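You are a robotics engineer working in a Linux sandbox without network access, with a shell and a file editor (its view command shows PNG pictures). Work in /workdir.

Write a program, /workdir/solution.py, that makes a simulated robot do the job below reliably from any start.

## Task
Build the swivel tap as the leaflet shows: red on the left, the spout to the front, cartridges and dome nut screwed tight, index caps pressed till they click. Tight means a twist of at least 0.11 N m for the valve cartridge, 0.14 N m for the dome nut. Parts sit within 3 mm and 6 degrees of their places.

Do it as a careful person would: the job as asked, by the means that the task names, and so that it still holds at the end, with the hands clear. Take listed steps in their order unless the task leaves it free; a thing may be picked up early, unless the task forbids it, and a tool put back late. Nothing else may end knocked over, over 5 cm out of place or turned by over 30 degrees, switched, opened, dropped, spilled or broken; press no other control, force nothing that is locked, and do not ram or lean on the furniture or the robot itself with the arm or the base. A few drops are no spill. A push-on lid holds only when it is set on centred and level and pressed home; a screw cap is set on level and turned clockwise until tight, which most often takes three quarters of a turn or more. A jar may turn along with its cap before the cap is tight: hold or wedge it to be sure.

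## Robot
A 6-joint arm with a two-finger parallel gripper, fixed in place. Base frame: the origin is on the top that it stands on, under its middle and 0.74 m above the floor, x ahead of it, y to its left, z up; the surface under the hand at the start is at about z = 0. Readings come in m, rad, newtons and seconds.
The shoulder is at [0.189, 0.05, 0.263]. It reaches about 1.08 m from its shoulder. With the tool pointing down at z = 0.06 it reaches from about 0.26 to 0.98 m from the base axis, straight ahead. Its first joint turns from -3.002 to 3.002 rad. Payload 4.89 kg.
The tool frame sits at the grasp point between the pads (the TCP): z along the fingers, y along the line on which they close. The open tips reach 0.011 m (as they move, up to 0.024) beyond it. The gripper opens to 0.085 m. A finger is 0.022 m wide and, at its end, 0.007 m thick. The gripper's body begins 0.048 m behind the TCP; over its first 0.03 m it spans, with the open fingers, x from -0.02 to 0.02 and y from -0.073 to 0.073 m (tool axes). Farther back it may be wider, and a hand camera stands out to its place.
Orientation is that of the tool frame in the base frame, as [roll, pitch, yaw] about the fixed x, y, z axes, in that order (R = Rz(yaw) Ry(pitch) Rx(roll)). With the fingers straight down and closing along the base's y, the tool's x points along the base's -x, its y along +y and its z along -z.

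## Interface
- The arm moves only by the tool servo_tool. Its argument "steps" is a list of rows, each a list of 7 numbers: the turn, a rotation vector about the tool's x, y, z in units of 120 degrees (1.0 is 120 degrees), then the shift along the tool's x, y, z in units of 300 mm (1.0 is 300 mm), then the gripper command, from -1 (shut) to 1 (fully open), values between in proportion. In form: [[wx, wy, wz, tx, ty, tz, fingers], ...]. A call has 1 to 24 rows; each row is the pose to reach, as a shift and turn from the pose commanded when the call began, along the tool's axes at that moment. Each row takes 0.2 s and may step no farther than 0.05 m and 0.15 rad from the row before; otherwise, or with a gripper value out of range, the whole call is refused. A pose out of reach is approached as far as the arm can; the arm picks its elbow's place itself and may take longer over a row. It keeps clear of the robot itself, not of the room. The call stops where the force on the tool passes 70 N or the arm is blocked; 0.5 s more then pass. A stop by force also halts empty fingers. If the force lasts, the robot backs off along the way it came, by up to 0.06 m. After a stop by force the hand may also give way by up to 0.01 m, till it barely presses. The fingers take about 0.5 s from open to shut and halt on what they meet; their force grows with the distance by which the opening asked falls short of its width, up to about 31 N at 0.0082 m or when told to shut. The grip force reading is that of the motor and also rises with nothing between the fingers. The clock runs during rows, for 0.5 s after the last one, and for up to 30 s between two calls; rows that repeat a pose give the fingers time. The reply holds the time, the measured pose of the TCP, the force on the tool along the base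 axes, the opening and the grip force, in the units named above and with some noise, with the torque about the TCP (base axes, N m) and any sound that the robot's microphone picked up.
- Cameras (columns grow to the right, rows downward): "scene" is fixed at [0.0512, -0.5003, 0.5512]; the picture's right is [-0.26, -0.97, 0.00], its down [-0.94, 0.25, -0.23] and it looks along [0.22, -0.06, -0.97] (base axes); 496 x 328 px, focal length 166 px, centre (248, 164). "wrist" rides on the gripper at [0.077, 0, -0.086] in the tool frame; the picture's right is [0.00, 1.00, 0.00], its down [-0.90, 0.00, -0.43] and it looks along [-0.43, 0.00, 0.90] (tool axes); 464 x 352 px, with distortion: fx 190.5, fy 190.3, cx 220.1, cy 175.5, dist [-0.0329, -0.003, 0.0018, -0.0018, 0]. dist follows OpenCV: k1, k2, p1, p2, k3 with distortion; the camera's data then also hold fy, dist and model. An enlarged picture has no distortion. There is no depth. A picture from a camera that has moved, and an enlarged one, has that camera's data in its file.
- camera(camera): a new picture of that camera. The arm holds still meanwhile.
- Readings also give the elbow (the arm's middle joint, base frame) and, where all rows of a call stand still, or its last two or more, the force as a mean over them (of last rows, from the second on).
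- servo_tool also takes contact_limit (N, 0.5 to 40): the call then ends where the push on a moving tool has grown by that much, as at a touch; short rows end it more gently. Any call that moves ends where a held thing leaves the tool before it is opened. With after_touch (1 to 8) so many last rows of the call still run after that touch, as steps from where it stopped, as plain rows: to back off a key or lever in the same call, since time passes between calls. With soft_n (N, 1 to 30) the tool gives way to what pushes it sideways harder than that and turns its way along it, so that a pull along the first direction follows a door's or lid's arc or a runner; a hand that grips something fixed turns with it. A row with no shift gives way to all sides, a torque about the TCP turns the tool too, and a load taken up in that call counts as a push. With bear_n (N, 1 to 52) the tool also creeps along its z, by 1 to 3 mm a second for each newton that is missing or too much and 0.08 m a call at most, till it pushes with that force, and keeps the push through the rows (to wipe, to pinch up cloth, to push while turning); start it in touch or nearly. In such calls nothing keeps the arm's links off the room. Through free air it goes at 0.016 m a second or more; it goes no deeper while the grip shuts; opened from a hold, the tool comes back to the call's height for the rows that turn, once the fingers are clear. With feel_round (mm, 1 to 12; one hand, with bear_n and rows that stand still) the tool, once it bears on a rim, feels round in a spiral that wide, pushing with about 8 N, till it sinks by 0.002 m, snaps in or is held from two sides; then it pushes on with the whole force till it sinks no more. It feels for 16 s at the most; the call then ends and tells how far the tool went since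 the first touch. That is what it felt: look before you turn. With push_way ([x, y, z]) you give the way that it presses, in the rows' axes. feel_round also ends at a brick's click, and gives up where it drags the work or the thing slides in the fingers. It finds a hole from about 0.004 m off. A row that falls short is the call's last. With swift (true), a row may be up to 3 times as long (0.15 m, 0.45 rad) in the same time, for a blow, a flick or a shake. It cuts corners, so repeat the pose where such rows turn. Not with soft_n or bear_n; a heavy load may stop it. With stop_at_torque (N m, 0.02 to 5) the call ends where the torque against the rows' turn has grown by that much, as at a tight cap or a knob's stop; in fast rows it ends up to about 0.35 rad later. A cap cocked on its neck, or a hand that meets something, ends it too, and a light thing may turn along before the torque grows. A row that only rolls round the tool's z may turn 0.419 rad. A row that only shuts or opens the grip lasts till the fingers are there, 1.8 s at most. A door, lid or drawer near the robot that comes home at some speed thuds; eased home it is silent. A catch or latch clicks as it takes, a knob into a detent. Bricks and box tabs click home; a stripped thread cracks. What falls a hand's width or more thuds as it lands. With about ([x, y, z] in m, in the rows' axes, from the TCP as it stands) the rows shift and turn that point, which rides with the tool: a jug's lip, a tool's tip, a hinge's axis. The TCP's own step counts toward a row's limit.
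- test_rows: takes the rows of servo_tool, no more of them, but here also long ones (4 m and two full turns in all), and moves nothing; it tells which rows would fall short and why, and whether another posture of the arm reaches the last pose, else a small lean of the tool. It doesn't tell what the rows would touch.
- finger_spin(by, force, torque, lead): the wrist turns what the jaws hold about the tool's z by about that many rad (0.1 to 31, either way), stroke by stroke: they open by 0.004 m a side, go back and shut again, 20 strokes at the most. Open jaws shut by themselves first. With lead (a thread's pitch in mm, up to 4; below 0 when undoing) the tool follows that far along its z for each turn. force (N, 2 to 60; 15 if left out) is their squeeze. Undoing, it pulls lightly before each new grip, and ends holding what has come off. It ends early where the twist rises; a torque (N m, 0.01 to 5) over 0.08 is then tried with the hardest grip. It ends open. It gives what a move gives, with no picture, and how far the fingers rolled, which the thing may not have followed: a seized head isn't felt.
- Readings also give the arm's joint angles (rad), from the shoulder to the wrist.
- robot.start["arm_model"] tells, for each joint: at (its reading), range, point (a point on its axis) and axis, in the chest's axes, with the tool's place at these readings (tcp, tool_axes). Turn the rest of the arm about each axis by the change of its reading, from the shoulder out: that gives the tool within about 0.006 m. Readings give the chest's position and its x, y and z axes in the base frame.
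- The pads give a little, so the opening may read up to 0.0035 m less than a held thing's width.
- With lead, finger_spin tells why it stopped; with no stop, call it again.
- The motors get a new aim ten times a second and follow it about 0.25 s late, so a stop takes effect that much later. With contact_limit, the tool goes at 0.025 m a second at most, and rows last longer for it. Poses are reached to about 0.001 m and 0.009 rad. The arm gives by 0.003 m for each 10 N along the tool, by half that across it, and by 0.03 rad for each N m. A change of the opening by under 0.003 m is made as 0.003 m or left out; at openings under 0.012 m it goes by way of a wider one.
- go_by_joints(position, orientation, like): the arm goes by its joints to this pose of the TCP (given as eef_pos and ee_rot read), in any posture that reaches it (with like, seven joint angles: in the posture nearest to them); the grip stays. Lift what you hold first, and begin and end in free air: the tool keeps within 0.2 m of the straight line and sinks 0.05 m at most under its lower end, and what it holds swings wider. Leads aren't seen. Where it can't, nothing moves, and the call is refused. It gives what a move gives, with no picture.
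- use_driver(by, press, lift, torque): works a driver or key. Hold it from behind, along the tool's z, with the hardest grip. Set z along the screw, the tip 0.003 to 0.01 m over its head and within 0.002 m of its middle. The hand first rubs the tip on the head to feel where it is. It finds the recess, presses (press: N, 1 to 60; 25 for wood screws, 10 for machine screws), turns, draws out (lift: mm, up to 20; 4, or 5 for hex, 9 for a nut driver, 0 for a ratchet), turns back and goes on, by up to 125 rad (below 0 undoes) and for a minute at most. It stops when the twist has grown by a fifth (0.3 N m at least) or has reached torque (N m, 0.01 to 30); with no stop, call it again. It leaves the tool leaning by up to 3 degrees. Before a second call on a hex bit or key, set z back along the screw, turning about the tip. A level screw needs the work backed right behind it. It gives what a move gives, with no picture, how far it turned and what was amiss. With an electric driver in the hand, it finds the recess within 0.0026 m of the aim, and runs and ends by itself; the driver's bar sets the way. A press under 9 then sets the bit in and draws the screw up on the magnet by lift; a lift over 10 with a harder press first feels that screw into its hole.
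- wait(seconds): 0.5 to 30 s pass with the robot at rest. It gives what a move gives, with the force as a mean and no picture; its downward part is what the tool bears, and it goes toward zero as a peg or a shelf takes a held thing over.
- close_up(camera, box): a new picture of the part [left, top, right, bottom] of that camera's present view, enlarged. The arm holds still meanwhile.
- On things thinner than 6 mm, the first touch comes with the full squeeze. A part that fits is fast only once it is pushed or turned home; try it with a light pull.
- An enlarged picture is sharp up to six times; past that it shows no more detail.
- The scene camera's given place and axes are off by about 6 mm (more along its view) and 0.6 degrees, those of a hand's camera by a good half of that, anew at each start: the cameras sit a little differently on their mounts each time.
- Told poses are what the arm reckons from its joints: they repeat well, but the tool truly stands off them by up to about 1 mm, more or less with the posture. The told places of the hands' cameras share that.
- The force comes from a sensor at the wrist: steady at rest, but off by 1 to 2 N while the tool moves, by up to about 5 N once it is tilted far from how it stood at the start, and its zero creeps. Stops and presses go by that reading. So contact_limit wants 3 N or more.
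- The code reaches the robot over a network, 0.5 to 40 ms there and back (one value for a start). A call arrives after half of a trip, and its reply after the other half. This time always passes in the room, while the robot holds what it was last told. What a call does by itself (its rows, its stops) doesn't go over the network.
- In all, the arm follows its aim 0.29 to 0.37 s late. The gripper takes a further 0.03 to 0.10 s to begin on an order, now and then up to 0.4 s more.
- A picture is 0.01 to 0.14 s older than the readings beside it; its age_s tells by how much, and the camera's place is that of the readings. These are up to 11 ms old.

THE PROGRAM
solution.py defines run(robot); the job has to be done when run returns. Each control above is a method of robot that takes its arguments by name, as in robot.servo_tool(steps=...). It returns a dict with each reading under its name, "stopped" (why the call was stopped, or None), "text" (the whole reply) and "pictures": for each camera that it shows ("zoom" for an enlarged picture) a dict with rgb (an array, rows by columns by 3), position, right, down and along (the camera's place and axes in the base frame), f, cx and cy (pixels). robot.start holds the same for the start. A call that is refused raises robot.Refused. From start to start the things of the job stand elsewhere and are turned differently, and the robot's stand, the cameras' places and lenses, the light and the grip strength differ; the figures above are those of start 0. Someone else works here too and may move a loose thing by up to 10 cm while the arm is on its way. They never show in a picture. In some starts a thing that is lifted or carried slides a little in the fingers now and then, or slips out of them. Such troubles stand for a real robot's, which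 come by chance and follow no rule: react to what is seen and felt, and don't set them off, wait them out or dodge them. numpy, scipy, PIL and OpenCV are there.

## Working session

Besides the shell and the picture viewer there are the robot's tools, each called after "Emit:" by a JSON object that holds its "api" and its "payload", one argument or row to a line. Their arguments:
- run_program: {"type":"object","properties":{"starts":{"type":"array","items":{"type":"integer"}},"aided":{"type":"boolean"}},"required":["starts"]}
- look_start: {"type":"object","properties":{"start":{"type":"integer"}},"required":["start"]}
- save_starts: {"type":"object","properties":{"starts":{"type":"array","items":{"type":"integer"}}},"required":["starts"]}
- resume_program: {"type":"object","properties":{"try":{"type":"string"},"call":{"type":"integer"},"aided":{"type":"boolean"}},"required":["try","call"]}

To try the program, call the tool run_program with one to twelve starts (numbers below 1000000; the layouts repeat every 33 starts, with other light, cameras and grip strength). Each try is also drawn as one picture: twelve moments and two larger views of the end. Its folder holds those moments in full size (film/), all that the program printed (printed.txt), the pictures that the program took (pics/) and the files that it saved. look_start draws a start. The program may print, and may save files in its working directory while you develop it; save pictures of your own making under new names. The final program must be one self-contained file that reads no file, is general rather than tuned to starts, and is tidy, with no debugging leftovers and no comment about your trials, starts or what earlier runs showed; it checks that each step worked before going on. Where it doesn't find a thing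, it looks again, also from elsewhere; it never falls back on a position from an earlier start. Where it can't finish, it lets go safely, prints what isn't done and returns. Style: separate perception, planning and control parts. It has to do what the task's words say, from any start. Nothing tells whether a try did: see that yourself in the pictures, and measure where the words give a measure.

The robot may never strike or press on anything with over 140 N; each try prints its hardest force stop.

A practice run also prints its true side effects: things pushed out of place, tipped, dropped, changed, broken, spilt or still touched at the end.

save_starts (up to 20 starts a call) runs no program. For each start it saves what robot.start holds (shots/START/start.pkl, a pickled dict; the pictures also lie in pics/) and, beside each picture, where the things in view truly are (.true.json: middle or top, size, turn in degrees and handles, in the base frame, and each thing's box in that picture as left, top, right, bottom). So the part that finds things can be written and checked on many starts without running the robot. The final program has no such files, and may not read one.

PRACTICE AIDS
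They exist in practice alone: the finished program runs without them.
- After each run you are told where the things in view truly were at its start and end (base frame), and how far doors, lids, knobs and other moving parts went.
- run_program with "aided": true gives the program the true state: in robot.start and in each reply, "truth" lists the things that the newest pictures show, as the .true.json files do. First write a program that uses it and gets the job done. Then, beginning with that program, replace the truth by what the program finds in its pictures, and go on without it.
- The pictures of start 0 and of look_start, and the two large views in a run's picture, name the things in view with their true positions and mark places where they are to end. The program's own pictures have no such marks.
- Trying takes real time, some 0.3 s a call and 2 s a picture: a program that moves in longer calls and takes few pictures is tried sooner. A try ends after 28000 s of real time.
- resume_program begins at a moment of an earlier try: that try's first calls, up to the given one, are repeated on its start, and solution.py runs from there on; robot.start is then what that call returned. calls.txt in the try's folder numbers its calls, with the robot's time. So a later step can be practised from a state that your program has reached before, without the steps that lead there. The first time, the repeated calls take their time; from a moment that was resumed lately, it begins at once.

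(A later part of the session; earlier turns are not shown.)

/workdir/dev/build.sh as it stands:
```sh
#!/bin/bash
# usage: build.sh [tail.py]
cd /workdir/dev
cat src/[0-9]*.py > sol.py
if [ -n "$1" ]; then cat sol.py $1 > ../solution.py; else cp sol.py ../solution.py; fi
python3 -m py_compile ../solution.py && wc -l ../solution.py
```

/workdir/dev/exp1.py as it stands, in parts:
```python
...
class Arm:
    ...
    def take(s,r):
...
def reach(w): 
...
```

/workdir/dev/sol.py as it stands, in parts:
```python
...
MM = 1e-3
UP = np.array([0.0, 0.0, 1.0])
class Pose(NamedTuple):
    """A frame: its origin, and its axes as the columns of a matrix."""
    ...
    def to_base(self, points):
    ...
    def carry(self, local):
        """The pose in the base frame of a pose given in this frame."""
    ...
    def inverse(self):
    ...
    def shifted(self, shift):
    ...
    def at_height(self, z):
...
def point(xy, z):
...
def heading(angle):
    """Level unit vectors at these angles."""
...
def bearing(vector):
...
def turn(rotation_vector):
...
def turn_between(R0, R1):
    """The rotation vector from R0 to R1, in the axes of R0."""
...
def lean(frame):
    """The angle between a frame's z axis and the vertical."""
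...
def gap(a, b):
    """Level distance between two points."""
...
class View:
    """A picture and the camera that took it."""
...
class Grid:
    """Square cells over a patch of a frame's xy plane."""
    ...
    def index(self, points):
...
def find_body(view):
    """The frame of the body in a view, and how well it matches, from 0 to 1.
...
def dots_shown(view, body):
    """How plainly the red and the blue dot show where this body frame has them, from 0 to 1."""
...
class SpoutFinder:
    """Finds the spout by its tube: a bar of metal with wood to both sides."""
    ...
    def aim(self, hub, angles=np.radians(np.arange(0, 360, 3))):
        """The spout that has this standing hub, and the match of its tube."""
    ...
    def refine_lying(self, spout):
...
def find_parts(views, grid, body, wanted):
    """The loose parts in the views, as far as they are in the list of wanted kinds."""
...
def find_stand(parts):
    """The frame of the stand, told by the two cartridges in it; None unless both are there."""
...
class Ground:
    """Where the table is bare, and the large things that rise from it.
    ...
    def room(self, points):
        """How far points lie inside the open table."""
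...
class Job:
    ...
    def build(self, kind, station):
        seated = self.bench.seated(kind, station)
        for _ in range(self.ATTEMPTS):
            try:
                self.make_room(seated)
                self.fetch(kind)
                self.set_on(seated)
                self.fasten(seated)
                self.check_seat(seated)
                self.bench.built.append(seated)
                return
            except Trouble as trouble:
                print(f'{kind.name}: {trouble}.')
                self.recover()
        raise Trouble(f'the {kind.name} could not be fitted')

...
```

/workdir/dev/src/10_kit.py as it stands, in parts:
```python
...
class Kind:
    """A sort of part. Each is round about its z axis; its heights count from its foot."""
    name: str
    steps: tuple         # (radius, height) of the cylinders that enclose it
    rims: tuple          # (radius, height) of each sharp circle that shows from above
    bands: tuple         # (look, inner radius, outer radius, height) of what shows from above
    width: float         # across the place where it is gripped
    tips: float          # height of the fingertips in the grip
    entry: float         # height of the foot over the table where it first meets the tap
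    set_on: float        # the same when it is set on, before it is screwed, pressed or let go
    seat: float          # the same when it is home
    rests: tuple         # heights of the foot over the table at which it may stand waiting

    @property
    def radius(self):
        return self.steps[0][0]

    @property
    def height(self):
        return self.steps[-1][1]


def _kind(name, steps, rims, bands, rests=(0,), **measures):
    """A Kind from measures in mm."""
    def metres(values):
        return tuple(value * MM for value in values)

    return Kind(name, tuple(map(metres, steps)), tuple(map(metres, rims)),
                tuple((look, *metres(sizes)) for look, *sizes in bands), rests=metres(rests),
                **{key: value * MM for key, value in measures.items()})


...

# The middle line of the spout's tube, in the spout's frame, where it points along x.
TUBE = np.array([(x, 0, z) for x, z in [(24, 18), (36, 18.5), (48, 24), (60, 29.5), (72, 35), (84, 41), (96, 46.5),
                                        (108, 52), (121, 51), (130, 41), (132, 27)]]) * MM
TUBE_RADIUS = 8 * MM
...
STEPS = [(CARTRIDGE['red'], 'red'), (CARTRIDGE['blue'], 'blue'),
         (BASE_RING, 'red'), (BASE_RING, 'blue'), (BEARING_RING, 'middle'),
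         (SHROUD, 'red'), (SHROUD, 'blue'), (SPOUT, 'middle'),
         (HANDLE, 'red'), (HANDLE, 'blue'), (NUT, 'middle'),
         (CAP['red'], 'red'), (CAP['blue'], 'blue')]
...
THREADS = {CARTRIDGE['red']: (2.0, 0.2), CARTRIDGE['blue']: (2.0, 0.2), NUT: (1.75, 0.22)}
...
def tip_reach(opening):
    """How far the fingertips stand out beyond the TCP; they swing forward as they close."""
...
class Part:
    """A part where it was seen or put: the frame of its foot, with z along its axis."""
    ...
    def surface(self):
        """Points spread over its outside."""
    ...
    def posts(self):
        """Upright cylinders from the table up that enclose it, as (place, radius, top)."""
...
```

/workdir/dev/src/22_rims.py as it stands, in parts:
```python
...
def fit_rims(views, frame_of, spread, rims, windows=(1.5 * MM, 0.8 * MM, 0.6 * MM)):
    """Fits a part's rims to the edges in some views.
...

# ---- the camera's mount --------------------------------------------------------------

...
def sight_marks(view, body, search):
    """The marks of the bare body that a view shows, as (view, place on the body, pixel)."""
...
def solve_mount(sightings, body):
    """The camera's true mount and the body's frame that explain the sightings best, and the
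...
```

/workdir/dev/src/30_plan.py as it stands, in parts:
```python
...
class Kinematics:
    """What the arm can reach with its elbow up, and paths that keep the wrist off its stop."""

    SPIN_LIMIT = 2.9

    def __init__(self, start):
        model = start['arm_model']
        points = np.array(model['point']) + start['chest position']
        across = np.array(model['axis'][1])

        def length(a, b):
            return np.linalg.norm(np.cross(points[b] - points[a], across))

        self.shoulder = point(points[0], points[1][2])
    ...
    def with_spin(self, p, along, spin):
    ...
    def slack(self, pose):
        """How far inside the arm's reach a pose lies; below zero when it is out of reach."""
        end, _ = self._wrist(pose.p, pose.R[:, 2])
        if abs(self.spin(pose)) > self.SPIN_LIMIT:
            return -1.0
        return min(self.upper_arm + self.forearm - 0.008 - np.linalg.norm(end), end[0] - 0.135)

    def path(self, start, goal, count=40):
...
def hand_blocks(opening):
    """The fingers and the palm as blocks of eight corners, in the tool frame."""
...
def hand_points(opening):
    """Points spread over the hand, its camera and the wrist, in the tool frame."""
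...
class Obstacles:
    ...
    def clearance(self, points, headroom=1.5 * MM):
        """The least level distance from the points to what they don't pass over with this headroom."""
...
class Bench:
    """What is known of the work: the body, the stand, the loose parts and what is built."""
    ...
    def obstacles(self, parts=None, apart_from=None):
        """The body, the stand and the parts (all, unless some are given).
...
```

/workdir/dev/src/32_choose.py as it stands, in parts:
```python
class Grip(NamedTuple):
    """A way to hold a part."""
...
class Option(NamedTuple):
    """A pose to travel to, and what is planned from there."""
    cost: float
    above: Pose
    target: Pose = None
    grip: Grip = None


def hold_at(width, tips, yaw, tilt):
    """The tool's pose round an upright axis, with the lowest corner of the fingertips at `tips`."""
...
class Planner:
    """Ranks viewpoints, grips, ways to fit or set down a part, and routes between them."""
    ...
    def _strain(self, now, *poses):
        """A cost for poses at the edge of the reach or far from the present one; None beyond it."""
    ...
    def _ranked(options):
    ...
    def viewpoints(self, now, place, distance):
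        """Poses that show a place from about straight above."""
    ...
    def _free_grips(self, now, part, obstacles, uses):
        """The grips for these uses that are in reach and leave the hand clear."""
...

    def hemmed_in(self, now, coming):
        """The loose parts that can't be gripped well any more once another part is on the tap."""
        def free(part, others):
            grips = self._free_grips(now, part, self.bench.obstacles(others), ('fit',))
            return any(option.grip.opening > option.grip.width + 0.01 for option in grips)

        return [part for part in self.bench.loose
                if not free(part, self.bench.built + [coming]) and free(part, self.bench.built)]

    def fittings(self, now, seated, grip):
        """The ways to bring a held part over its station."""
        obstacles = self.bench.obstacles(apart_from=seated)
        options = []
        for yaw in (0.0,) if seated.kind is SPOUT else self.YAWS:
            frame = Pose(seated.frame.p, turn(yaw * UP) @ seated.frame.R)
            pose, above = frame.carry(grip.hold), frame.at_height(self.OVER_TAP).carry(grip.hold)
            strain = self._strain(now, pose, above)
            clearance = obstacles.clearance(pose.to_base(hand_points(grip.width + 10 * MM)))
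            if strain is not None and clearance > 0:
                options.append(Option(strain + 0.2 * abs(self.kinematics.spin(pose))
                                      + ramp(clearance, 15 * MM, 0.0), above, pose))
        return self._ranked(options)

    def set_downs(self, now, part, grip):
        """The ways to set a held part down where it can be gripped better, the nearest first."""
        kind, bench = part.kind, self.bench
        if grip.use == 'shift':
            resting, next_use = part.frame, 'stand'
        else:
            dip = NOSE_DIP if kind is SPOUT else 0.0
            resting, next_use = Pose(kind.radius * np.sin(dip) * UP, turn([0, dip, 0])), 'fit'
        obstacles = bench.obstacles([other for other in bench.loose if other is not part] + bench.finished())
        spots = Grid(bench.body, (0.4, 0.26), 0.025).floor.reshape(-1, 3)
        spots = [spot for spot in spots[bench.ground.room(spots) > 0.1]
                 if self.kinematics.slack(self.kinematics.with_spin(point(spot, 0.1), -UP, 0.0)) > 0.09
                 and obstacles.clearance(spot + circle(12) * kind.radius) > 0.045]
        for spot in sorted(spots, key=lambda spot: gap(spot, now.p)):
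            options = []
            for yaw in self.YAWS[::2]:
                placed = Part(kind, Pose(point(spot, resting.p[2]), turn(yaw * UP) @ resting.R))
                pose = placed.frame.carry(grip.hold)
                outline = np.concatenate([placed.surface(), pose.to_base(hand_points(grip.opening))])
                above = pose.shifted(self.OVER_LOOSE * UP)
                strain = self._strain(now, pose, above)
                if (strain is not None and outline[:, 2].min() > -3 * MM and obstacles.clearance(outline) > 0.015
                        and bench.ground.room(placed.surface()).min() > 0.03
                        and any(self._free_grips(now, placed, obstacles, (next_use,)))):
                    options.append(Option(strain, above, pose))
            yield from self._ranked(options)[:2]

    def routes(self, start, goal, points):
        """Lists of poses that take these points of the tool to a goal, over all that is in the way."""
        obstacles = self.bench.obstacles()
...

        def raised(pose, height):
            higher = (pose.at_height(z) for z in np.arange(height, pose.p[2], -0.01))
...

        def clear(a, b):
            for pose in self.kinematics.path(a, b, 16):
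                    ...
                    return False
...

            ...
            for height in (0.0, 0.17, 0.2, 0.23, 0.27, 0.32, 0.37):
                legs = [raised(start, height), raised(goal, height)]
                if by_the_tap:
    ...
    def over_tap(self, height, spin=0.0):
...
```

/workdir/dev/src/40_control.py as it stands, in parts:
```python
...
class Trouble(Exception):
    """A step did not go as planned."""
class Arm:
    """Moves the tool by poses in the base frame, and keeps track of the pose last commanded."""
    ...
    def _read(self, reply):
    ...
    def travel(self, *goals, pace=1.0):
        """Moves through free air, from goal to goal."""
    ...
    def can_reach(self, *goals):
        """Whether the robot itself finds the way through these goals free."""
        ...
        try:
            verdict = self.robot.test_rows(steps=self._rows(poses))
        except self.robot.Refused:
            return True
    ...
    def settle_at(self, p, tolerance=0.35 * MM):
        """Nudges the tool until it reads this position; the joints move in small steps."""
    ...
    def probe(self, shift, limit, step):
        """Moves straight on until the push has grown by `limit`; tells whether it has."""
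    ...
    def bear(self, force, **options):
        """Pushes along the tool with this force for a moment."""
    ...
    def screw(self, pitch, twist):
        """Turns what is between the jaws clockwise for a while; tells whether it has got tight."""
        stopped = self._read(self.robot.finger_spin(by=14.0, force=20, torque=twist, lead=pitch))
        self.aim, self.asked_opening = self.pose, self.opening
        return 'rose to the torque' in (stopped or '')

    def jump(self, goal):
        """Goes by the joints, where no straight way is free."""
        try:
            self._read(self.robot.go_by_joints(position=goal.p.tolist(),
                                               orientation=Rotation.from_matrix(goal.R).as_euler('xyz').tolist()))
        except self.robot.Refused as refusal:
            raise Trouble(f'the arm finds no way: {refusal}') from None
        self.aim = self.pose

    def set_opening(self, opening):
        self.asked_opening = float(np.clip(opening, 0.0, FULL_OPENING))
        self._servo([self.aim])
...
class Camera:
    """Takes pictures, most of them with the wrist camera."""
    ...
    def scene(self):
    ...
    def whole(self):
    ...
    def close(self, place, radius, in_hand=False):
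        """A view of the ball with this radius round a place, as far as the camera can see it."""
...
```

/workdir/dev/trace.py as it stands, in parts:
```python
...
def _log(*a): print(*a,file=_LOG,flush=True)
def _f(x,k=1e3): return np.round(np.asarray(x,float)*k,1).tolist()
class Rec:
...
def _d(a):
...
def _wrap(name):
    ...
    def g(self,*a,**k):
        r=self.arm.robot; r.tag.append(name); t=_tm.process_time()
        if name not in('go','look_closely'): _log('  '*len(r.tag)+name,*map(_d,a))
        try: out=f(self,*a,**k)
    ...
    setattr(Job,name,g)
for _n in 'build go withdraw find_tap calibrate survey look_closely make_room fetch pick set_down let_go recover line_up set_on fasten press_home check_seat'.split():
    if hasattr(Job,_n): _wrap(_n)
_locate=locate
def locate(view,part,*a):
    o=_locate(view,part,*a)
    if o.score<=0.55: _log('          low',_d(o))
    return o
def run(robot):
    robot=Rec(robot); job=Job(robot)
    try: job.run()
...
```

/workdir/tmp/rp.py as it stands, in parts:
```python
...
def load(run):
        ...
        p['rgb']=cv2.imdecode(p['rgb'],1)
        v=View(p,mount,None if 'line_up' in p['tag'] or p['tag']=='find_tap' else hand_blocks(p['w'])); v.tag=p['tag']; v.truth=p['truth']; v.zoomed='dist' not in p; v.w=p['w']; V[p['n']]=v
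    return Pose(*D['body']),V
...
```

```bash
cd /workdir/dev/src; python3 - <<'E'
def sub(p,old,new):
    s=open(p).read(); assert s.count(old)==1,(p,old,s.count(old)); open(p,'w').write(s.replace(old,new))
def between(p,a,b,new):
    s=open(p).read(); i=s.index(a); j=s.index(b,i) if b else len(s); open(p,'w').write(s[:i]+new+s[j:])

# ---- kit
p='10_kit.py'
sub(p,"    bands: tuple  ","    held_rims: tuple     # the same as it shows aslant, between the fingers\n    bands: tuple  ")
between(p,'def _kind','# The middle line','''def _kind(name, steps, rims, bands, held_rims=None, rests=(0,), **measures):
    """A Kind from measures in mm."""
    def metres(values):
        return tuple(value * MM for value in values)

    return Kind(name, *(tuple(map(metres, circles)) for circles in (steps, rims, held_rims or rims)),
                tuple((look, *metres(sizes)) for look, *sizes in bands), rests=metres(rests),
                **{key: value * MM for key, value in measures.items()})


COLOURS = ('red', 'blue')
CARTRIDGE = {
    colour: _kind(f'{colour} cartridge', steps=[(13.5, 29), (9, 37), (4, 70)],
                  rims=[(9, 37), (4, 69.5)], held_rims=[(9, 36.5), (3, 70)],
                  bands=[(colour, 4.5, 8, 37), ('golden', 0, 2.5, 70), ('plain', 15, 19, 37)],
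                  width=22, tips=15, entry=74, set_on=68, seat=62, rests=(6, 0))
    for colour in COLOURS}
BASE_RING = _kind('base ring', steps=[(24, 10)], rims=[(22.45, 10), (15.6, 10)],
                  bands=[('grey', 16.5, 21.5, 10), ('not grey', 0, 12, 10)],
                  width=47, tips=1.5, entry=132, set_on=61, seat=58)
BEARING_RING = _kind('bearing ring', steps=[(19, 9)],
                     rims=[(19, 9), (10.45, 9)], held_rims=[(18, 9), (10.45, 8), (19, 1)],
                     bands=[('pale', 12, 17.5, 9), ('not grey', 0, 7, 9)],
                     width=38, tips=1.5, entry=116, set_on=58, seat=58)
SHROUD = _kind('shroud', steps=[(21, 30)], rims=[(19, 30), (9.65, 30)],
               bands=[('grey', 11, 18, 30), ('not grey', 0, 7, 30)],
               width=42, tips=12, entry=132, set_on=68, seat=68)
SPOUT = _kind('spout', steps=[(18, 37)], rims=[(17, 37), (10.35, 37), (18, 36)],
              bands=[('grey', 11.5, 16.5, 37), ('not grey', 0, 7, 37)],
              width=36, tips=29, entry=116, set_on=67, seat=67, rests=(18, 0))
HANDLE = _kind('handle', steps=[(23, 24)], rims=[(20, 24), (4.45, 24)],
               bands=[('pale', 6, 19, 24), ('not pale', 26, 30, 24), ('not pale', 0, 2.5, 24)],
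               width=45, tips=4, entry=132, set_on=99, seat=99)
NUT = _kind('dome nut', steps=[(17, 20.5)], rims=[(14, 20.5)],
            bands=[('grey', 0, 12, 20.5), ('not grey', 17, 21, 20.5)],
            width=33, tips=4, entry=116, set_on=115, seat=104.5)
CAP = {
    colour: _kind(f'{colour} cap', steps=[(9.5, 13)],
                  rims=[(8, 13), (9.4, 10), (9.3, 0)], held_rims=[(8, 13), (9.1, 0)],
                  bands=[(colour, 0, 7, 13), ('plain', 13, 17, 13)],
                  width=19, tips=2, entry=132, set_on=125, seat=123)
    for colour in COLOURS}

''')

# ---- rims
p='22_rims.py'
sub(p,"# ---- the camera's mount",'''def locate_held(view, part):
    """A part as it shows between the fingers: it may have slid along the pads or tipped between them."""
    rims, pivot, axes = part.kind.held_rims, part.top, view.tool.R

    def pinched(slide):
        def frame_of(x):
            R = turn(x[3] * axes[:, 1])
            return Pose(pivot + axes @ (x[:3] + slide) + R @ (part.frame.p - pivot), R @ part.frame.R)

        return frame_of

    best = Part(part.kind, part.frame, 0.0)
    for along, across in product((0, 3, 6, 10, 14), (0, 3, -3)):
        frame, fit = fit_rims([view], pinched(np.array([across, 0, along]) * MM), (2 * MM, 0.5 * MM, 2 * MM, 0.03),
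                              rims, (2 * MM, 1.2 * MM, 0.8 * MM, 0.6 * MM))
        if fit > best.score + 0.03:
            best = Part(part.kind, frame, fit)
        if best.score > 0.88:
            break
    return best


# ---- the camera's mount''')

# ---- kinematics
p='30_plan.py'
sub(p,"    SPIN_LIMIT = 2.9\n","    SPIN_LIMIT = 2.9\n    ELBOW_BACK = 0.14    # how far the elbow may lean behind the shoulder, where a wall may stand\n")
sub(p,"""        return min(self.upper_arm + self.forearm - 0.008 - np.linalg.norm(end), end[0] - 0.135)
""","""        span = np.linalg.norm(end)
        cosine = (self.upper_arm ** 2 + span ** 2 - self.forearm ** 2) / (2 * self.upper_arm * span)
        elbow = self.upper_arm * np.cos(bearing(end) + np.arccos(np.clip(cosine, -1, 1)))
        return min(self.upper_arm + self.forearm - 0.008 - span, end[0] - 0.135, elbow + self.ELBOW_BACK)

    def raised(self, pose, height):
        \"\"\"The pose straight above this one that comes nearest to a height within the arm's reach.\"\"\"
        higher = (pose.at_height(z) for z in np.arange(height, pose.p[2], -0.01))
        return next((other for other in higher if self.slack(other) > 0.004), pose)
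""")

# ---- planner
p='32_choose.py'
sub(p,"""    grip: Grip = None

""","""    grip: Grip = None
    sequel: 'Option' = None    # what has to be within reach afterwards

""")
between(p,'    def hemmed_in','    def fittings','''    def _well_placed(self, now, part, others):
        """Whether a part can be gripped for fitting, with room to spare, among these others."""
        grips = self._free_grips(now, part, self.bench.obstacles(others), ('fit',))
        return any(option.grip.opening > option.grip.width + 0.01 for option in grips)

    def hemmed_in(self, now, coming):
        """The loose parts that can't be gripped well any more once another part is on the tap."""
        built = self.bench.built
        return [part for part in self.bench.loose if part.kind is not coming.kind
                and not self._well_placed(now, part, built + [coming]) and self._well_placed(now, part, built)]

    def crowding(self, now, part):
        """The nearest neighbour that could be moved away, if a part has no grip at all."""
        if self.grips(now, part):
            return None
        others = sorted((other for other in self.bench.loose if other is not part),
                        key=lambda other: min(gap(place, part.frame.p) for place, _, _ in other.posts()))
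        return next((other for other in others[:3] if self.grips(now, other)), None)

''')
sub(p,"""        spots = [spot for spot in spots[bench.ground.room(spots) > 0.1]
                 if self.kinematics""","""        spots = [spot for spot in spots[bench.ground.room(spots) > 0.1]
                 if gap(spot, part.frame.p) > 0.04
                 and self.kinematics""")
sub(p,"""                if (strain is not None and outline[:, 2].min() > -3 * MM and obstacles.clearance(outline) > 0.015
                        and bench.ground.room(placed.surface()).min() > 0.03
                        and any(self._free_grips(now, placed, obstacles, (next_use,)))):
                    options.append(Option(strain, above, pose))
""","""                if (strain is None or outline[:, 2].min() < -3 * MM or obstacles.clearance(outline) < 0.015
                        or bench.ground.room(placed.surface()).min() < 0.03):
                    continue
                sequel = next(self._free_grips(now, placed, obstacles, (next_use,)), None)
                if sequel is not None:
                    options.append(Option(strain, above, pose, sequel=sequel))
""")
between(p,"        def raised(pose, height)","        def clear(a, b)","")
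sub(p,"legs = [raised(start, height), raised(goal, height)]","legs = [self.kinematics.raised(pose, height) for pose in (start, goal)]")

# ---- control
p='40_control.py'
sub(p,"""        try:
            verdict =""","""        if min(map(self.kinematics.slack, poses)) < min(self.kinematics.slack(self.aim), 0) - 0.03:
            return False
        try:
            verdict =""")
sub(p,"""        self.aim, self.asked_opening = self.pose, self.opening
        return""","""        self.aim, self.asked_opening = self.pose, self.opening
        if self.opening < 0.01:
            raise Trouble('it got lost while it was turned')
        return""")
between(p,"    def jump(","    def set_opening",'''    def jump(self, goal):
        """Goes by the joints, where no straight way is free; tells whether it found a way."""
        try:
            self._read(self.robot.go_by_joints(position=goal.p.tolist(), like=list(self.robot.start['joint angles']),
                                               orientation=Rotation.from_matrix(goal.R).as_euler('xyz').tolist()))
        except self.robot.Refused:
            return False
        self.aim = self.pose
        return True

''')
E
cat > 50_job.py <<'E'
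# ======================================================================================
# The job
# ======================================================================================

class Load(NamedTuple):
    """What is in the hand."""
    part: Part      # as it stood where it was picked up
    grip: Grip


class Job:
    """Looks, plans and moves, step by step, and checks each step before the next."""

    ATTEMPTS = 6
    LOOKOUTS = [(0.48, 0.0), (0.45, -0.17), (0.45, 0.15)]
    CALIBRATION_POSES = [(-2.4, 0, 0.26), (-2.0, -0.05, 0.18), (-0.8, 0.05, 0.18),
                         (0.4, 0, 0.26), (1.0, -0.05, 0.18), (2.4, 0.05, 0.18)]     # spin, x on the body, height
    NEAR_SURVEY = [(0, -0.11), (-0.3, -0.11), (-0.3, 0.11), (0, 0.11), (0.3, 0.11), (0.3, -0.11)]
    WIDE_SURVEY = [(0.48, -0.2), (0.16, -0.22), (-0.16, -0.22), (-0.48, -0.2),
                   (-0.48, 0.2), (-0.16, 0.17), (0.16, 0.17), (0.48, 0.2)]

    def __init__(self, robot):
        self.arm = Arm(robot)
        self.camera = Camera(robot, self.arm)
        self.bench = Bench(None)
        self.planner = Planner(self.arm.kinematics, self.bench)
        self.load = None
        self.to_do = list(STEPS)
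        self.surveys = 0

    def run(self):
        try:
            self.find_tap()
            self.calibrate()
            self.survey()
            while self.to_do:
                self.build(*self.to_do[0])
                self.to_do.pop(0)
        except Trouble as trouble:
            print(f'Stopped: {trouble}.')
        self.withdraw()
        for kind, station in self.to_do:
            print(f'Not done: {kind.name} at the {station} station.')

    def build(self, kind, station):
        """One step of the leaflet. After a trouble it looks anew and goes on from what it sees."""
        seated = self.bench.seated(kind, station)
        for attempt in range(self.ATTEMPTS):
            try:
                left = self.recover(seated) if attempt else None
                if left is None:
                    self.make_room(seated)
                    self.fetch(kind)
                    self.set_on(seated)
                else:
                    self.take_again(left, seated)
                self.fasten(seated)
                self.check_seat(seated)
                if kind in (SPOUT, NUT):
                    self.aim_spout()
                self.bench.built.append(seated)
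                return
            except Trouble as trouble:
                print(f'{kind.name}: {trouble}.')
        raise Trouble(f'the {kind.name} could not be fitted')

    def recover(self, seated):
        """Frees the hand and looks round; gives the part if it was left on its station."""
        self.let_go()
        if self.reached_station:
            self.go(self.planner.viewpoints(self.arm.aim, seated.top, 0.2))
            left = self.look_closely(seated, 6 * MM, np.array([0, 5, 10, 20, 30, 45]) * MM)
            if left.score > 0.6:
                return left
        self.reached_station = False
        self.survey()
        return None

    # ---- getting about ---------------------------------------------------------------

    def go(self, options):
        """Travels to the first of the options that the arm can reach, and gives it."""
        points = hand_points(self.arm.asked_opening if self.load is None else self.load.grip.width)[::3]
        if self.load is not None:
            held = Part(self.load.part.kind, self.load.grip.hold.inverse())
            points = np.concatenate([points, held.surface()])
        refused = []
        for option in islice(options, 400):
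            if any(gap(option.above.p, pose.p) < 0.05 and np.linalg.norm(turn_between(option.above.R, pose.R)) < 0.15
                   for pose in refused):
                continue
            onward = [] if option.target is None else [option.target]
            if option.sequel is not None:
                onward += [option.sequel.above, option.sequel.target]
            for route in self.planner.routes(self.arm.aim, option.above, points):
                if self.arm.can_reach(*route, *onward):
                    self.arm.travel(*route)
                    return option
            refused.append(option.above)
        raise Trouble('there is no way to get there')

    def go_high(self, place):
        """Travels to somewhere high over a place, before anything is known of the table."""
        kinematics = self.arm.kinematics
        goals = [kinematics.with_spin(point(place, height), -UP, spin) for height in (0.38, 0.32)
                 for spin in (kinematics.spin(self.arm.aim), 0.0, 1.5, -1.5)]
        goals = [goal for goal in goals if kinematics.slack(goal) > 0]
        for goal in goals:
            if self.arm.can_reach(goal):
                self.arm.travel(goal)
                return
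        if not any(self.arm.jump(goal) for goal in goals):
            raise Trouble('the arm finds no way over the table')

    def rise(self, height):
        """Takes the tool straight up to this height, or as near to it as the arm reaches."""
        goal = self.arm.kinematics.raised(self.arm.aim, height)
        if goal is not self.arm.aim:
            self.arm.travel(goal, pace=0.5)

    def withdraw(self):
        """Sets down what is held, and takes the hand away from the work."""
        try:
            self.let_go()
            if self.bench.body is not None:
                self.go(Option(0, self.planner.over_tap(height)) for height in (0.32, 0.26))
        except Trouble as trouble:
            print(f'While withdrawing: {trouble}.')

    # ---- looking ---------------------------------------------------------------------

    def look_at(self, place, distance, radius):
        self.go(self.planner.viewpoints(self.arm.aim, place, distance))
        return self.camera.close(place, radius)

    def find_tap(self):
        """Finds the body from afar, then from straight above."""
        for lookout in (None, *self.LOOKOUTS):
            if lookout is not None:
                self.go_high(lookout)
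            body, match = max((find_body(view) for view in (self.camera.scene(), self.camera.whole())),
                              key=lambda found: found[1])
            if match < 0.3:
                continue
            self.bench.body = body
            self.go_high(body.p)
            view = self.look_at(point(body.p, 0.05), 0.36, 0.15)
            self.bench.body, match = find_body(view)
            if match > 0.5 and dots_shown(view, self.bench.body) > 0.5:
                return
        self.bench.body = None
        raise Trouble('the body of the tap is not to be seen')

    def calibrate(self):
        """Measures the body's place and the camera's mount from views of the bare body."""
        body, views = self.bench.body, []
        for spin, x, z in self.CALIBRATION_POSES:
            pose = self.arm.kinematics.with_spin(body.to_base([x, -0.02, z]), -UP, spin)
            if self.arm.can_reach(pose):
                self.arm.travel(pose)
                views.append(self.camera.close(body.to_base([0, -0.02, 0.06]), 0.085))
        for search in (12 * MM, 6 * MM, 3 * MM):
            sightings = [sighting for view in views for sighting in sight_marks(view, body, search)]
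            if len(sightings) < 8:
                raise Trouble('the marks on the body do not show')
            self.camera.mount, body, error = solve_mount(sightings, body)
        if error > 0.8 * MM:
            raise Trouble('the views of the body do not agree')
        self.bench.body = body

    def survey(self):
        """Finds all loose parts anew, each time from slightly different places.

        If some are missing, it looks on from farther out.
        """
        bench, wanted = self.bench, [kind for kind, _ in self.to_do]
        offset = 0.04 * heading(2.4 * self.surveys) * (self.surveys > 0)
        self.surveys += 1
        close_views, whole_views = [], []
        for places in (self.NEAR_SURVEY, self.WIDE_SURVEY):
            for xy in places:
                try:
                    close_views.append(self.look_at(bench.body.to_base(point(xy, 0) + offset), 0.42, 0.2))
                except Trouble:
                    continue
                if bench.ground is None:
                    whole_views.append(self.camera.whole())
            if not close_views:
                continue
            bench.ground = bench.ground or Ground(whole_views, bench.body)
            bench.loose = find_parts(close_views, Grid(bench.body, (0.62, 0.33), 1.5 * MM), bench.body, wanted)
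            if len(bench.loose) == len(wanted):
                break
        bench.stand = find_stand(bench.loose) or bench.stand

    def view_of(self, part, margin, in_hand=False):
        middle = part.frame.to_base(np.mean([height for _, height in part.kind.rims]) * UP)
        return self.camera.close(middle, part.kind.radius + margin + 0.014, in_hand)

    def look_closely(self, part, search, shifts):
        """What shows of a part near where it should be."""
        return locate(self.view_of(part, search), part, search, shifts)

    def look_in_hand(self):
        """Measures how the held part sits in the fingers; tells whether it shows there."""
        self.check_load()
        seen = locate_held(self.view_of(self.held(), 6 * MM, in_hand=True), self.held())
        if seen.score > 0.7:
            self.load = Load(self.load.part, self.load.grip._replace(hold=seen.frame.inverse().carry(self.arm.pose)))
        return seen.score > 0.7

    # ---- taking and setting down -----------------------------------------------------

    def make_room(self, seated):
        """Moves away the parts that would be hard to get at once this one is on the tap."""
        for part in self.planner.hemmed_in(self.arm.aim, seated):
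            self.pick(part)
            self.set_down()

    def fetch(self, kind):
        """Takes a part of this kind in a grip that it can be fitted with."""
        def best_cost(part):
            return min((option.cost for option in self.planner.grips(self.arm.aim, part)), default=np.inf)

        for _ in range(5):
            parts = [part for part in self.bench.loose if part.kind is kind]
            if not parts:
                raise Trouble('it is nowhere to be seen')
            part = min(parts, key=best_cost)
            self.pick(self.planner.crowding(self.arm.aim, part) or part)
            if self.load.part is part and self.load.grip.use == 'fit':
                return
            self.set_down()
        raise Trouble('no good grip on it was found')

    def approach(self, part):
        """Brings the open hand over a part, which is looked at closely; gives the grip to take."""
        for _ in range(3):
            option = self.go(self.planner.grips(self.arm.aim, part))
            self.arm.set_opening(option.grip.opening)
            expected = part.frame
            if lean(part.frame) > 0.5:
                seen = SpoutFinder([self.camera.close(part.frame.to_base(TUBE[2]), 0.1)]).refine_lying(part)
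                shows = seen.score > 0.2
            else:
                seen = self.look_closely(part, 8 * MM, [0.0] + [rest - part.frame.p[2] for rest in part.kind.rests[1:]])
                shows = seen.score > 0.55
            if not shows:
                raise Trouble(f'the {part.kind.name} is not where it was')
            part.frame = seen.frame
            if np.linalg.norm(seen.frame.p - expected.p) < 4 * MM:
                break
        return option

    def grasp(self, part):
        """Closes the fingers on a part; gives the height that the hand came from."""
        grip = self.approach(part).grip
        pose = part.frame.carry(grip.hold)
        above = pose.at_height(self.arm.aim.p[2])
        self.arm.travel(above)
        self.arm.settle_at(above.p)
        if self.arm.probe(pose.p - above.p + 0.01 * UP, 6, 8 * MM):
            raise Trouble(f'the hand met something on its way down to the {part.kind.name}')
        self.arm.settle_at(pose.p + 0.01 * UP)
        if self.arm.probe(-0.01 * UP, 6, 3 * MM) and self.arm.pose.p[2] > pose.p[2] + 3 * MM:
            raise Trouble(f'the hand met something beside the {part.kind.name}')
        self.arm.set_opening(0)
        if abs(self.arm.opening - grip.width) > 4.5 * MM:
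            raise Trouble(f'the fingers did not close on the {part.kind.name} as they should')
        self.load = Load(part, grip)
        return above.p[2]

    def pick(self, part):
        height = self.grasp(part)
        self.bench.loose.remove(part)
        if self.arm.probe(0.04 * UP, 15, 8 * MM):
            raise Trouble(f'the {part.kind.name} does not come free')
        self.rise(height)
        self.check_load()

    def check_load(self):
        if self.arm.opening < self.load.grip.width - 6 * MM:
            name, self.load = self.load.part.kind.name, None
            raise Trouble(f'the {name} slipped out of the fingers')

    def held(self):
        """The held part where the grip has it."""
        return Part(self.load.part.kind, self.arm.pose.carry(self.load.grip.hold.inverse()))

    def set_down(self):
        """Stands the held part on a free spot of the table."""
        part, grip = self.load
        option = self.go(self.planner.set_downs(self.arm.aim, part, grip))
        self.check_load()
        if not self.arm.probe(option.target.p - option.above.p + 0.015 * UP, 5, 8 * MM):
            self.arm.probe(-0.019 * UP, 4, 2 * MM)
        self.arm.set_opening(grip.opening)
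        self.bench.loose.append(Part(part.kind, option.target.carry(grip.hold.inverse())))
        self.load = None
        self.rise(option.above.p[2])

    def lift_off(self):
        """Draws the held part up till it is higher than the tap; tells whether it came free."""
        start = self.arm.aim
        goal = self.arm.kinematics.raised(start, start.p[2] + self.planner.OVER_TAP - self.held().frame.p[2])
        return goal is start or not self.arm.probe(goal.p - start.p, 20, 8 * MM)

    def let_go(self):
        """Leaves the hand empty and clear of what it was working on."""
        if self.load is not None and self.arm.opening > self.load.grip.width - 6 * MM and self.lift_off():
            self.set_down()
        self.load = None
        self.arm.set_opening(self.arm.opening + 8 * MM)
        self.rise(min(self.arm.aim.p[2] + 0.1, 0.2))

    # ---- fitting ---------------------------------------------------------------------

    def line_up(self, seated):
        """Brings the held part, as the camera shows it, upright over its station."""
        for _ in range(3):
            if not self.look_in_hand():
                raise Trouble('it does not show in the hand')
            frame = self.held().frame
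            miss = point(seated.frame.p - frame.p, 0)
            if lean(frame) > np.radians(15):
                raise Trouble('it has tipped in the fingers')
            if lean(frame) > np.radians(1.8):
                upright = Pose(frame.p + miss, turn(np.cross(frame.R[:, 2], UP)) @ frame.R)
                self.arm.travel(upright.carry(self.load.grip.hold), pace=0.3)
            elif np.linalg.norm(miss) > 1.5 * MM:
                self.arm.settle_at(self.arm.pose.p + miss)
            else:
                return

    def set_on(self, seated):
        """Sets the held part on its station, as far down as it goes without fastening."""
        kind = seated.kind

        def above(height):
            return self.held().frame.p[2] - height

        self.go(self.planner.fittings(self.arm.aim, seated, self.load.grip))
        self.line_up(seated)
        self.reached_station, self.arm.clicks = True, 0
        self.arm.probe(-above(kind.entry + 4 * MM) * UP, 6, 6 * MM)
        self.arm.settle_at(self.arm.pose.p + point(seated.frame.p - self.held().frame.p, 0), 0.3 * MM)
        for limit, feel in ((6, False), (14, False), (12, True)):
            if feel:
                self.arm.bear(10, feel_round=4)
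            self.arm.probe(-max(above(kind.set_on) + 2 * MM, MM) * UP, limit, 3 * MM)
            if above(kind.set_on) < 2.5 * MM or self.look_in_hand() and above(kind.set_on) < 2.5 * MM:
                return
        raise Trouble('it does not go on')

    def take_again(self, left, seated):
        """Grips a part that was left on its station, and sets it on anew if it isn't well on."""
        self.grasp(left)
        well_on = (gap(left.frame.p, seated.frame.p) < 2 * MM and lean(left.frame) < np.radians(3)
                   and left.frame.p[2] < seated.kind.set_on + 2 * MM)
        if not well_on and self.lift_off():
            self.set_on(seated)

    def fasten(self, seated):
        """Screws the part tight or presses it home where it needs that, and takes the hand off."""
        kind, grip = seated.kind, self.load.grip
        self.load = None
        if kind in THREADS and not any(self.arm.screw(*THREADS[kind]) for _ in range(5)):
            raise Trouble('it does not get tight')
        self.arm.set_opening(grip.width + 10 * MM)
        self.rise(max(self.arm.aim.p[2] + 0.03, 0.17))
        if kind in CAP.values():
            self.press_home(seated)

    def press_home(self, seated):
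        """Presses a cap with the shut fingers, harder and harder, until it has clicked."""
        self.arm.set_opening(0)
        contact = seated.top + tip_reach(0) * UP
        self.arm.travel(Pose(contact + 8 * MM * UP, self.arm.aim.R))
        for limit in (20, 38):
            self.arm.probe((contact[2] - 0.02 - self.arm.pose.p[2]) * UP, limit, 2 * MM)
            if self.arm.clicks:
                break
        else:
            self.arm.bear(50)
        self.rise(contact[2] + 0.035)
        self.arm.set_opening(0.04)
        if not self.arm.clicks:
            raise Trouble('it did not click')

    def check_seat(self, seated):
        """Looks whether a part sits in its place; in doubt, also from straight above."""
        for second_look in (False, True):
            if second_look:
                self.go(self.planner.viewpoints(self.arm.aim, seated.top, 0.2))
            seen = self.look_closely(seated, 5 * MM, (0.0, 5 * MM, 10 * MM))
            if (seen.score > 0.45 and np.linalg.norm(seen.frame.p - seated.frame.p) < 2.5 * MM
                    and lean(seen.frame) < np.radians(5)):
                return
        raise Trouble('it does not sit in its place')

    def aim_spout(self):
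        """Looks where the spout points, and swings it to the front if it is off."""
        seated = self.bench.seated(SPOUT, 'middle')
        for _ in range(3):
            view = self.look_at(seated.frame.to_base(TUBE[4]), 0.28, 0.11)
            seen = SpoutFinder([view]).aim(seated, bearing(seated.frame.R[:, 0]) + np.radians(np.arange(-45, 46, 3)))
            error = turn_between(seated.frame.R, seen.frame.R)[2]
            if abs(error) < np.radians(3):
                return
            self.swing_spout(seen, -error)
        raise Trouble('the spout does not point to the front')

    def swing_spout(self, spout, angle):
        """Turns the spout on its post, with its tube loosely between the fingers."""
        option = self.go(self.planner.straddles(self.arm.aim, spout))
        self.arm.set_opening(option.grip.opening)
        if self.arm.probe(option.target.p - option.above.p, 6, 6 * MM):
            raise Trouble('the hand met something beside the spout')
        self.arm.set_opening(option.grip.width)
        self.arm.travel(*(Pose(spout.frame.p, turn(share * angle * UP) @ spout.frame.R).carry(option.grip.hold)
                          for share in (1 / 3, 2 / 3, 1)), pace=0.2)
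        self.arm.set_opening(option.grip.opening)
        self.rise(option.above.p[2])


def run(robot):
    Job(robot).run()
E
python3 - <<'E'
def sub(p,old,new):
    s=open(p).read(); assert s.count(old)==1,(p,old,s.count(old)); open(p,'w').write(s.replace(old,new))
sub('50_job.py',"        self.surveys = 0\n","        self.surveys = 0\n        self.reached_station = False    # whether the part of this step has been on its station\n")
sub('50_job.py',"        seated = self.bench.seated(kind, station)\n        for attempt","        seated, self.reached_station = self.bench.seated(kind, station), False\n        for attempt")
sub('32_choose.py',"    def set_downs(",'''    def straddles(self, now, spout):
        """The ways to bring the fingers down to both sides of the spout's tube."""
        options = []
        for yaw in (0.0, np.pi):
            hold = hold_at(2 * TUBE_RADIUS, TUBE[6, 2] - TUBE_RADIUS, yaw, 0.0).shifted(point(TUBE[6], 0))
            pose = spout.frame.carry(hold)
            above = pose.shifted(0.055 * UP)
            strain = self._strain(now, pose, above)
            if strain is not None:
                options.append(Option(strain, above, pose, Grip(hold, 2 * TUBE_RADIUS + 2 * MM, 0.04, 'shift')))
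        return self._ranked(options)

    def set_downs(''')
sub('../trace.py',"for _n in 'build go","for _n in 'go_high take_again aim_spout swing_spout grasp look_in_hand build go")
sub('../trace.py',"""_locate=locate
def locate(view,part,*a):
    o=_locate(view,part,*a)
    if o.score<=0.55: _log('          low',_d(o))
    return o
""","""_locate=locate_held
def locate_held(view,part):
    o=_locate(view,part); d=(o.frame.p-part.frame.p)@view.tool.R
    _log('          held #%d'%_R[0].n,_d(part),'->',_d(o),'moved',_f(d),'SLID' if np.linalg.norm(d)>2*MM or o.score<0.85 else '')
    return o
_aim=SpoutFinder.aim
def _aim2(self,hub,*a):
    o=_aim(self,hub,*a)
    if a: _log('          spout',_d(o),[(u['yaw'],u['tilt']) for u in _R[0].truth if 'spout' in u['name']])
    return o
SpoutFinder.aim=_aim2
_R=[]
""")
sub('../trace.py',"robot=Rec(robot); job","robot=Rec(robot); _R[:]=[robot]; job")
sub('../trace.py',"if name not in('go','look_closely'): _log","if name not in('go','look_closely','look_in_hand'): _log")
sub('../../tmp/rp.py',"'line_up' in p['tag']","'look_in_hand' in p['tag'] or 'line_up' in p['tag']")
E
../build.sh trace.py; cd /workdir/tmp; cat > t29.py <<'E'
from rp import *
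for k in range(20):
    s=pickle.load(open(f'/workdir/shots/{k}/start.pkl','rb'))
    b,m=find_body(View(s['pictures']['scene'])); b2,m2=find_body(View(s['pictures']['wrist'],hand=hand_blocks(0.085)))
    K=Kinematics(s); bench=Bench(b); P=Planner(K,bench)
    now=Pose(np.array(s['eef_pos']),Rotation.from_euler('xyz',s['ee_rot']).as_matrix())
    tilts=[]
    for xy in Job.NEAR_SURVEY+Job.WIDE_SURVEY:
        o=P.viewpoints(P.over_tap(0.3),b.to_base(point(xy,0)),0.42)
        tilts.append(int(round(np.degrees(np.arccos(-o[0].above.R[2,2])))) if o else None)
    print(k,round(m,2),round(m2,2),None if b2 is None else round(gap(b.p,b2.p),3),'slack',round(K.slack(now),3),round(K.slack(P.over_tap(0.38)),3),tilts)
E
python3 t29.py
```

```text
1942 ../solution.py
0 0.64 0.75 0.02 slack 0.017 0.202 [8, 8, 8, 8, 8, 8, 28, 8, 8, 28, 28, 8, 8, 8]
1 0.62 0.7 0.012 slack 0.061 0.197 [8, 8, 8, 8, 8, 18, 28, 8, 8, 18, 28, 8, 8, 8]
2 0.78 0.65 0.0 slack 0.119 0.186 [8, 8, 18, 8, 8, 8, 28, 8, 8, 8, 28, 8, 8, 18]
3 0.64 0.0 None slack 0.048 0.183 [8, 8, 18, 8, 8, 8, 28, 8, 8, 8, 28, 8, 8, 18]
4 0.73 0.68 0.006 slack 0.123 0.214 [8, 8, 8, 8, 8, 18, 40, 8, 8, 18, 28, 8, 8, 8]
5 0.39 0.83 0.009 slack 0.054 0.208 [8, 8, 8, 8, 8, 18, 28, 8, 8, 28, 28, 8, 8, 8]
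6 0.64 0.86 0.013 slack 0.127 0.177 [8, 8, 8, 8, 8, 18, 40, 8, 8, 18, 28, 8, 8, 8]
7 0.74 0.85 0.016 slack 0.228 0.202 [8, 8, 8, 8, 8, 18, 40, 8, 8, 18, 28, 8, 8, 8]
8 0.73 0.75 0.006 slack 0.084 0.124 [8, 18, 18, 8, 8, 8, 18, 8, 8, 8, 28, 8, 8, 18]
9 0.8 0.73 0.013 slack 0.201 0.18 [8, 8, 8, 8, 8, 18, 28, 8, 8, 18, 28, 8, 8, 18]
10 0.5 0.3 0.092 slack 0.051 0.115 [8, 28, 8, 8, 8, 8, 8, 8, 8, 40, 8, 8, 8, 18]
11 0.77 0.67 0.013 slack 0.241 0.192 [8, 8, 18, 8, 8, 8, 28, 8, 8, 8, 40, 8, 8, 18]
12 0.67 0.64 0.012 slack 0.197 0.175 [8, 8, 8, 8, 8, 18, 40, 8, 8, 18, 28, 8, 8, 8]
13 0.76 0.82 0.004 slack 0.111 0.122 [8, 8, 8, 8, 18, 18, 28, 8, 8, 18, 18, 8, 8, 18]
14 0.76 0.59 0.011 slack 0.194 0.164 [8, 8, 8, 8, 8, 18, 40, 8, 8, 18, 28, 8, 8, 8]
15 0.56 0.63 0.0 slack 0.197 0.201 [8, 8, 8, 8, 8, 18, 28, 8, 8, 28, 28, 8, 8, 8]
16 0.72 0.76 0.008 slack 0.014 0.211 [8, 8, 8, 8, 8, 18, 40, 8, 8, 18, 28, 8, 8, 8]
17 0.7 0.78 0.004 slack 0.19 0.196 [8, 8, 8, 8, 8, 18, 40, 8, 8, 18, 28, 8, 8, 8]
18 0.64 0.41 0.043 slack 0.203 0.197 [8, 8, 8, 8, 8, 18, 40, 8, 8, 18, 28, 8, 8, 8]
19 0.71 0.77 0.013 slack 0.202 0.182 [8, 8, 18, 8, 8, 8, 28, 8, 8, 8, 40, 8, 8, 18]
```

```bash
cd /workdir/dev/src; python3 - <<'E'
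def sub(p,old,new):
    s=open(p).read(); assert s.count(old)==1,(p,old,s.count(old)); open(p,'w').write(s.replace(old,new))
sub('50_job.py',"""                seen = self.look_closely(part, 8 * MM, [0.0] + [rest - part.frame.p[2] for rest in part.kind.rests[1:]])
""","""                shifts = np.array(part.kind.rests) - part.frame.p[2]
                seen = self.look_closely(part, 8 * MM, [0.0, *shifts[(abs(shifts) > MM) & (abs(shifts) < 0.02)]])
""")
E
../build.sh trace.py; cat > /workdir/tmp/sm.sh <<'E'
#!/bin/bash
# summary of a batch: sm.sh 020
for d in $(ls -d /workdir/runs/$1_* | sort -V); do echo "== $(basename $d) $(tail -1 $d/printed.txt | cut -c1-80)"; grep -n '!! \|SLID\|Traceback\|Error\|swing_spout\|take_again\|feel_round' $d/log.txt | awk '{$1=$1};1' | awk -F'!! [a-z_]* ' '{ if (NF>1) { if ($2==last) next; last=$2 } else last=""; print}' | sed 's/held \(#[0-9]*\) <\([a-z ]*\)\[.*-> <.*lean/held \1 \2 lean/; s/yaw [-0-9.]* //' | cut -c1-150 | head -${2:-8}; done
E
chmod +x /workdir/tmp/sm.sh
```

```text
1943 ../solution.py
```

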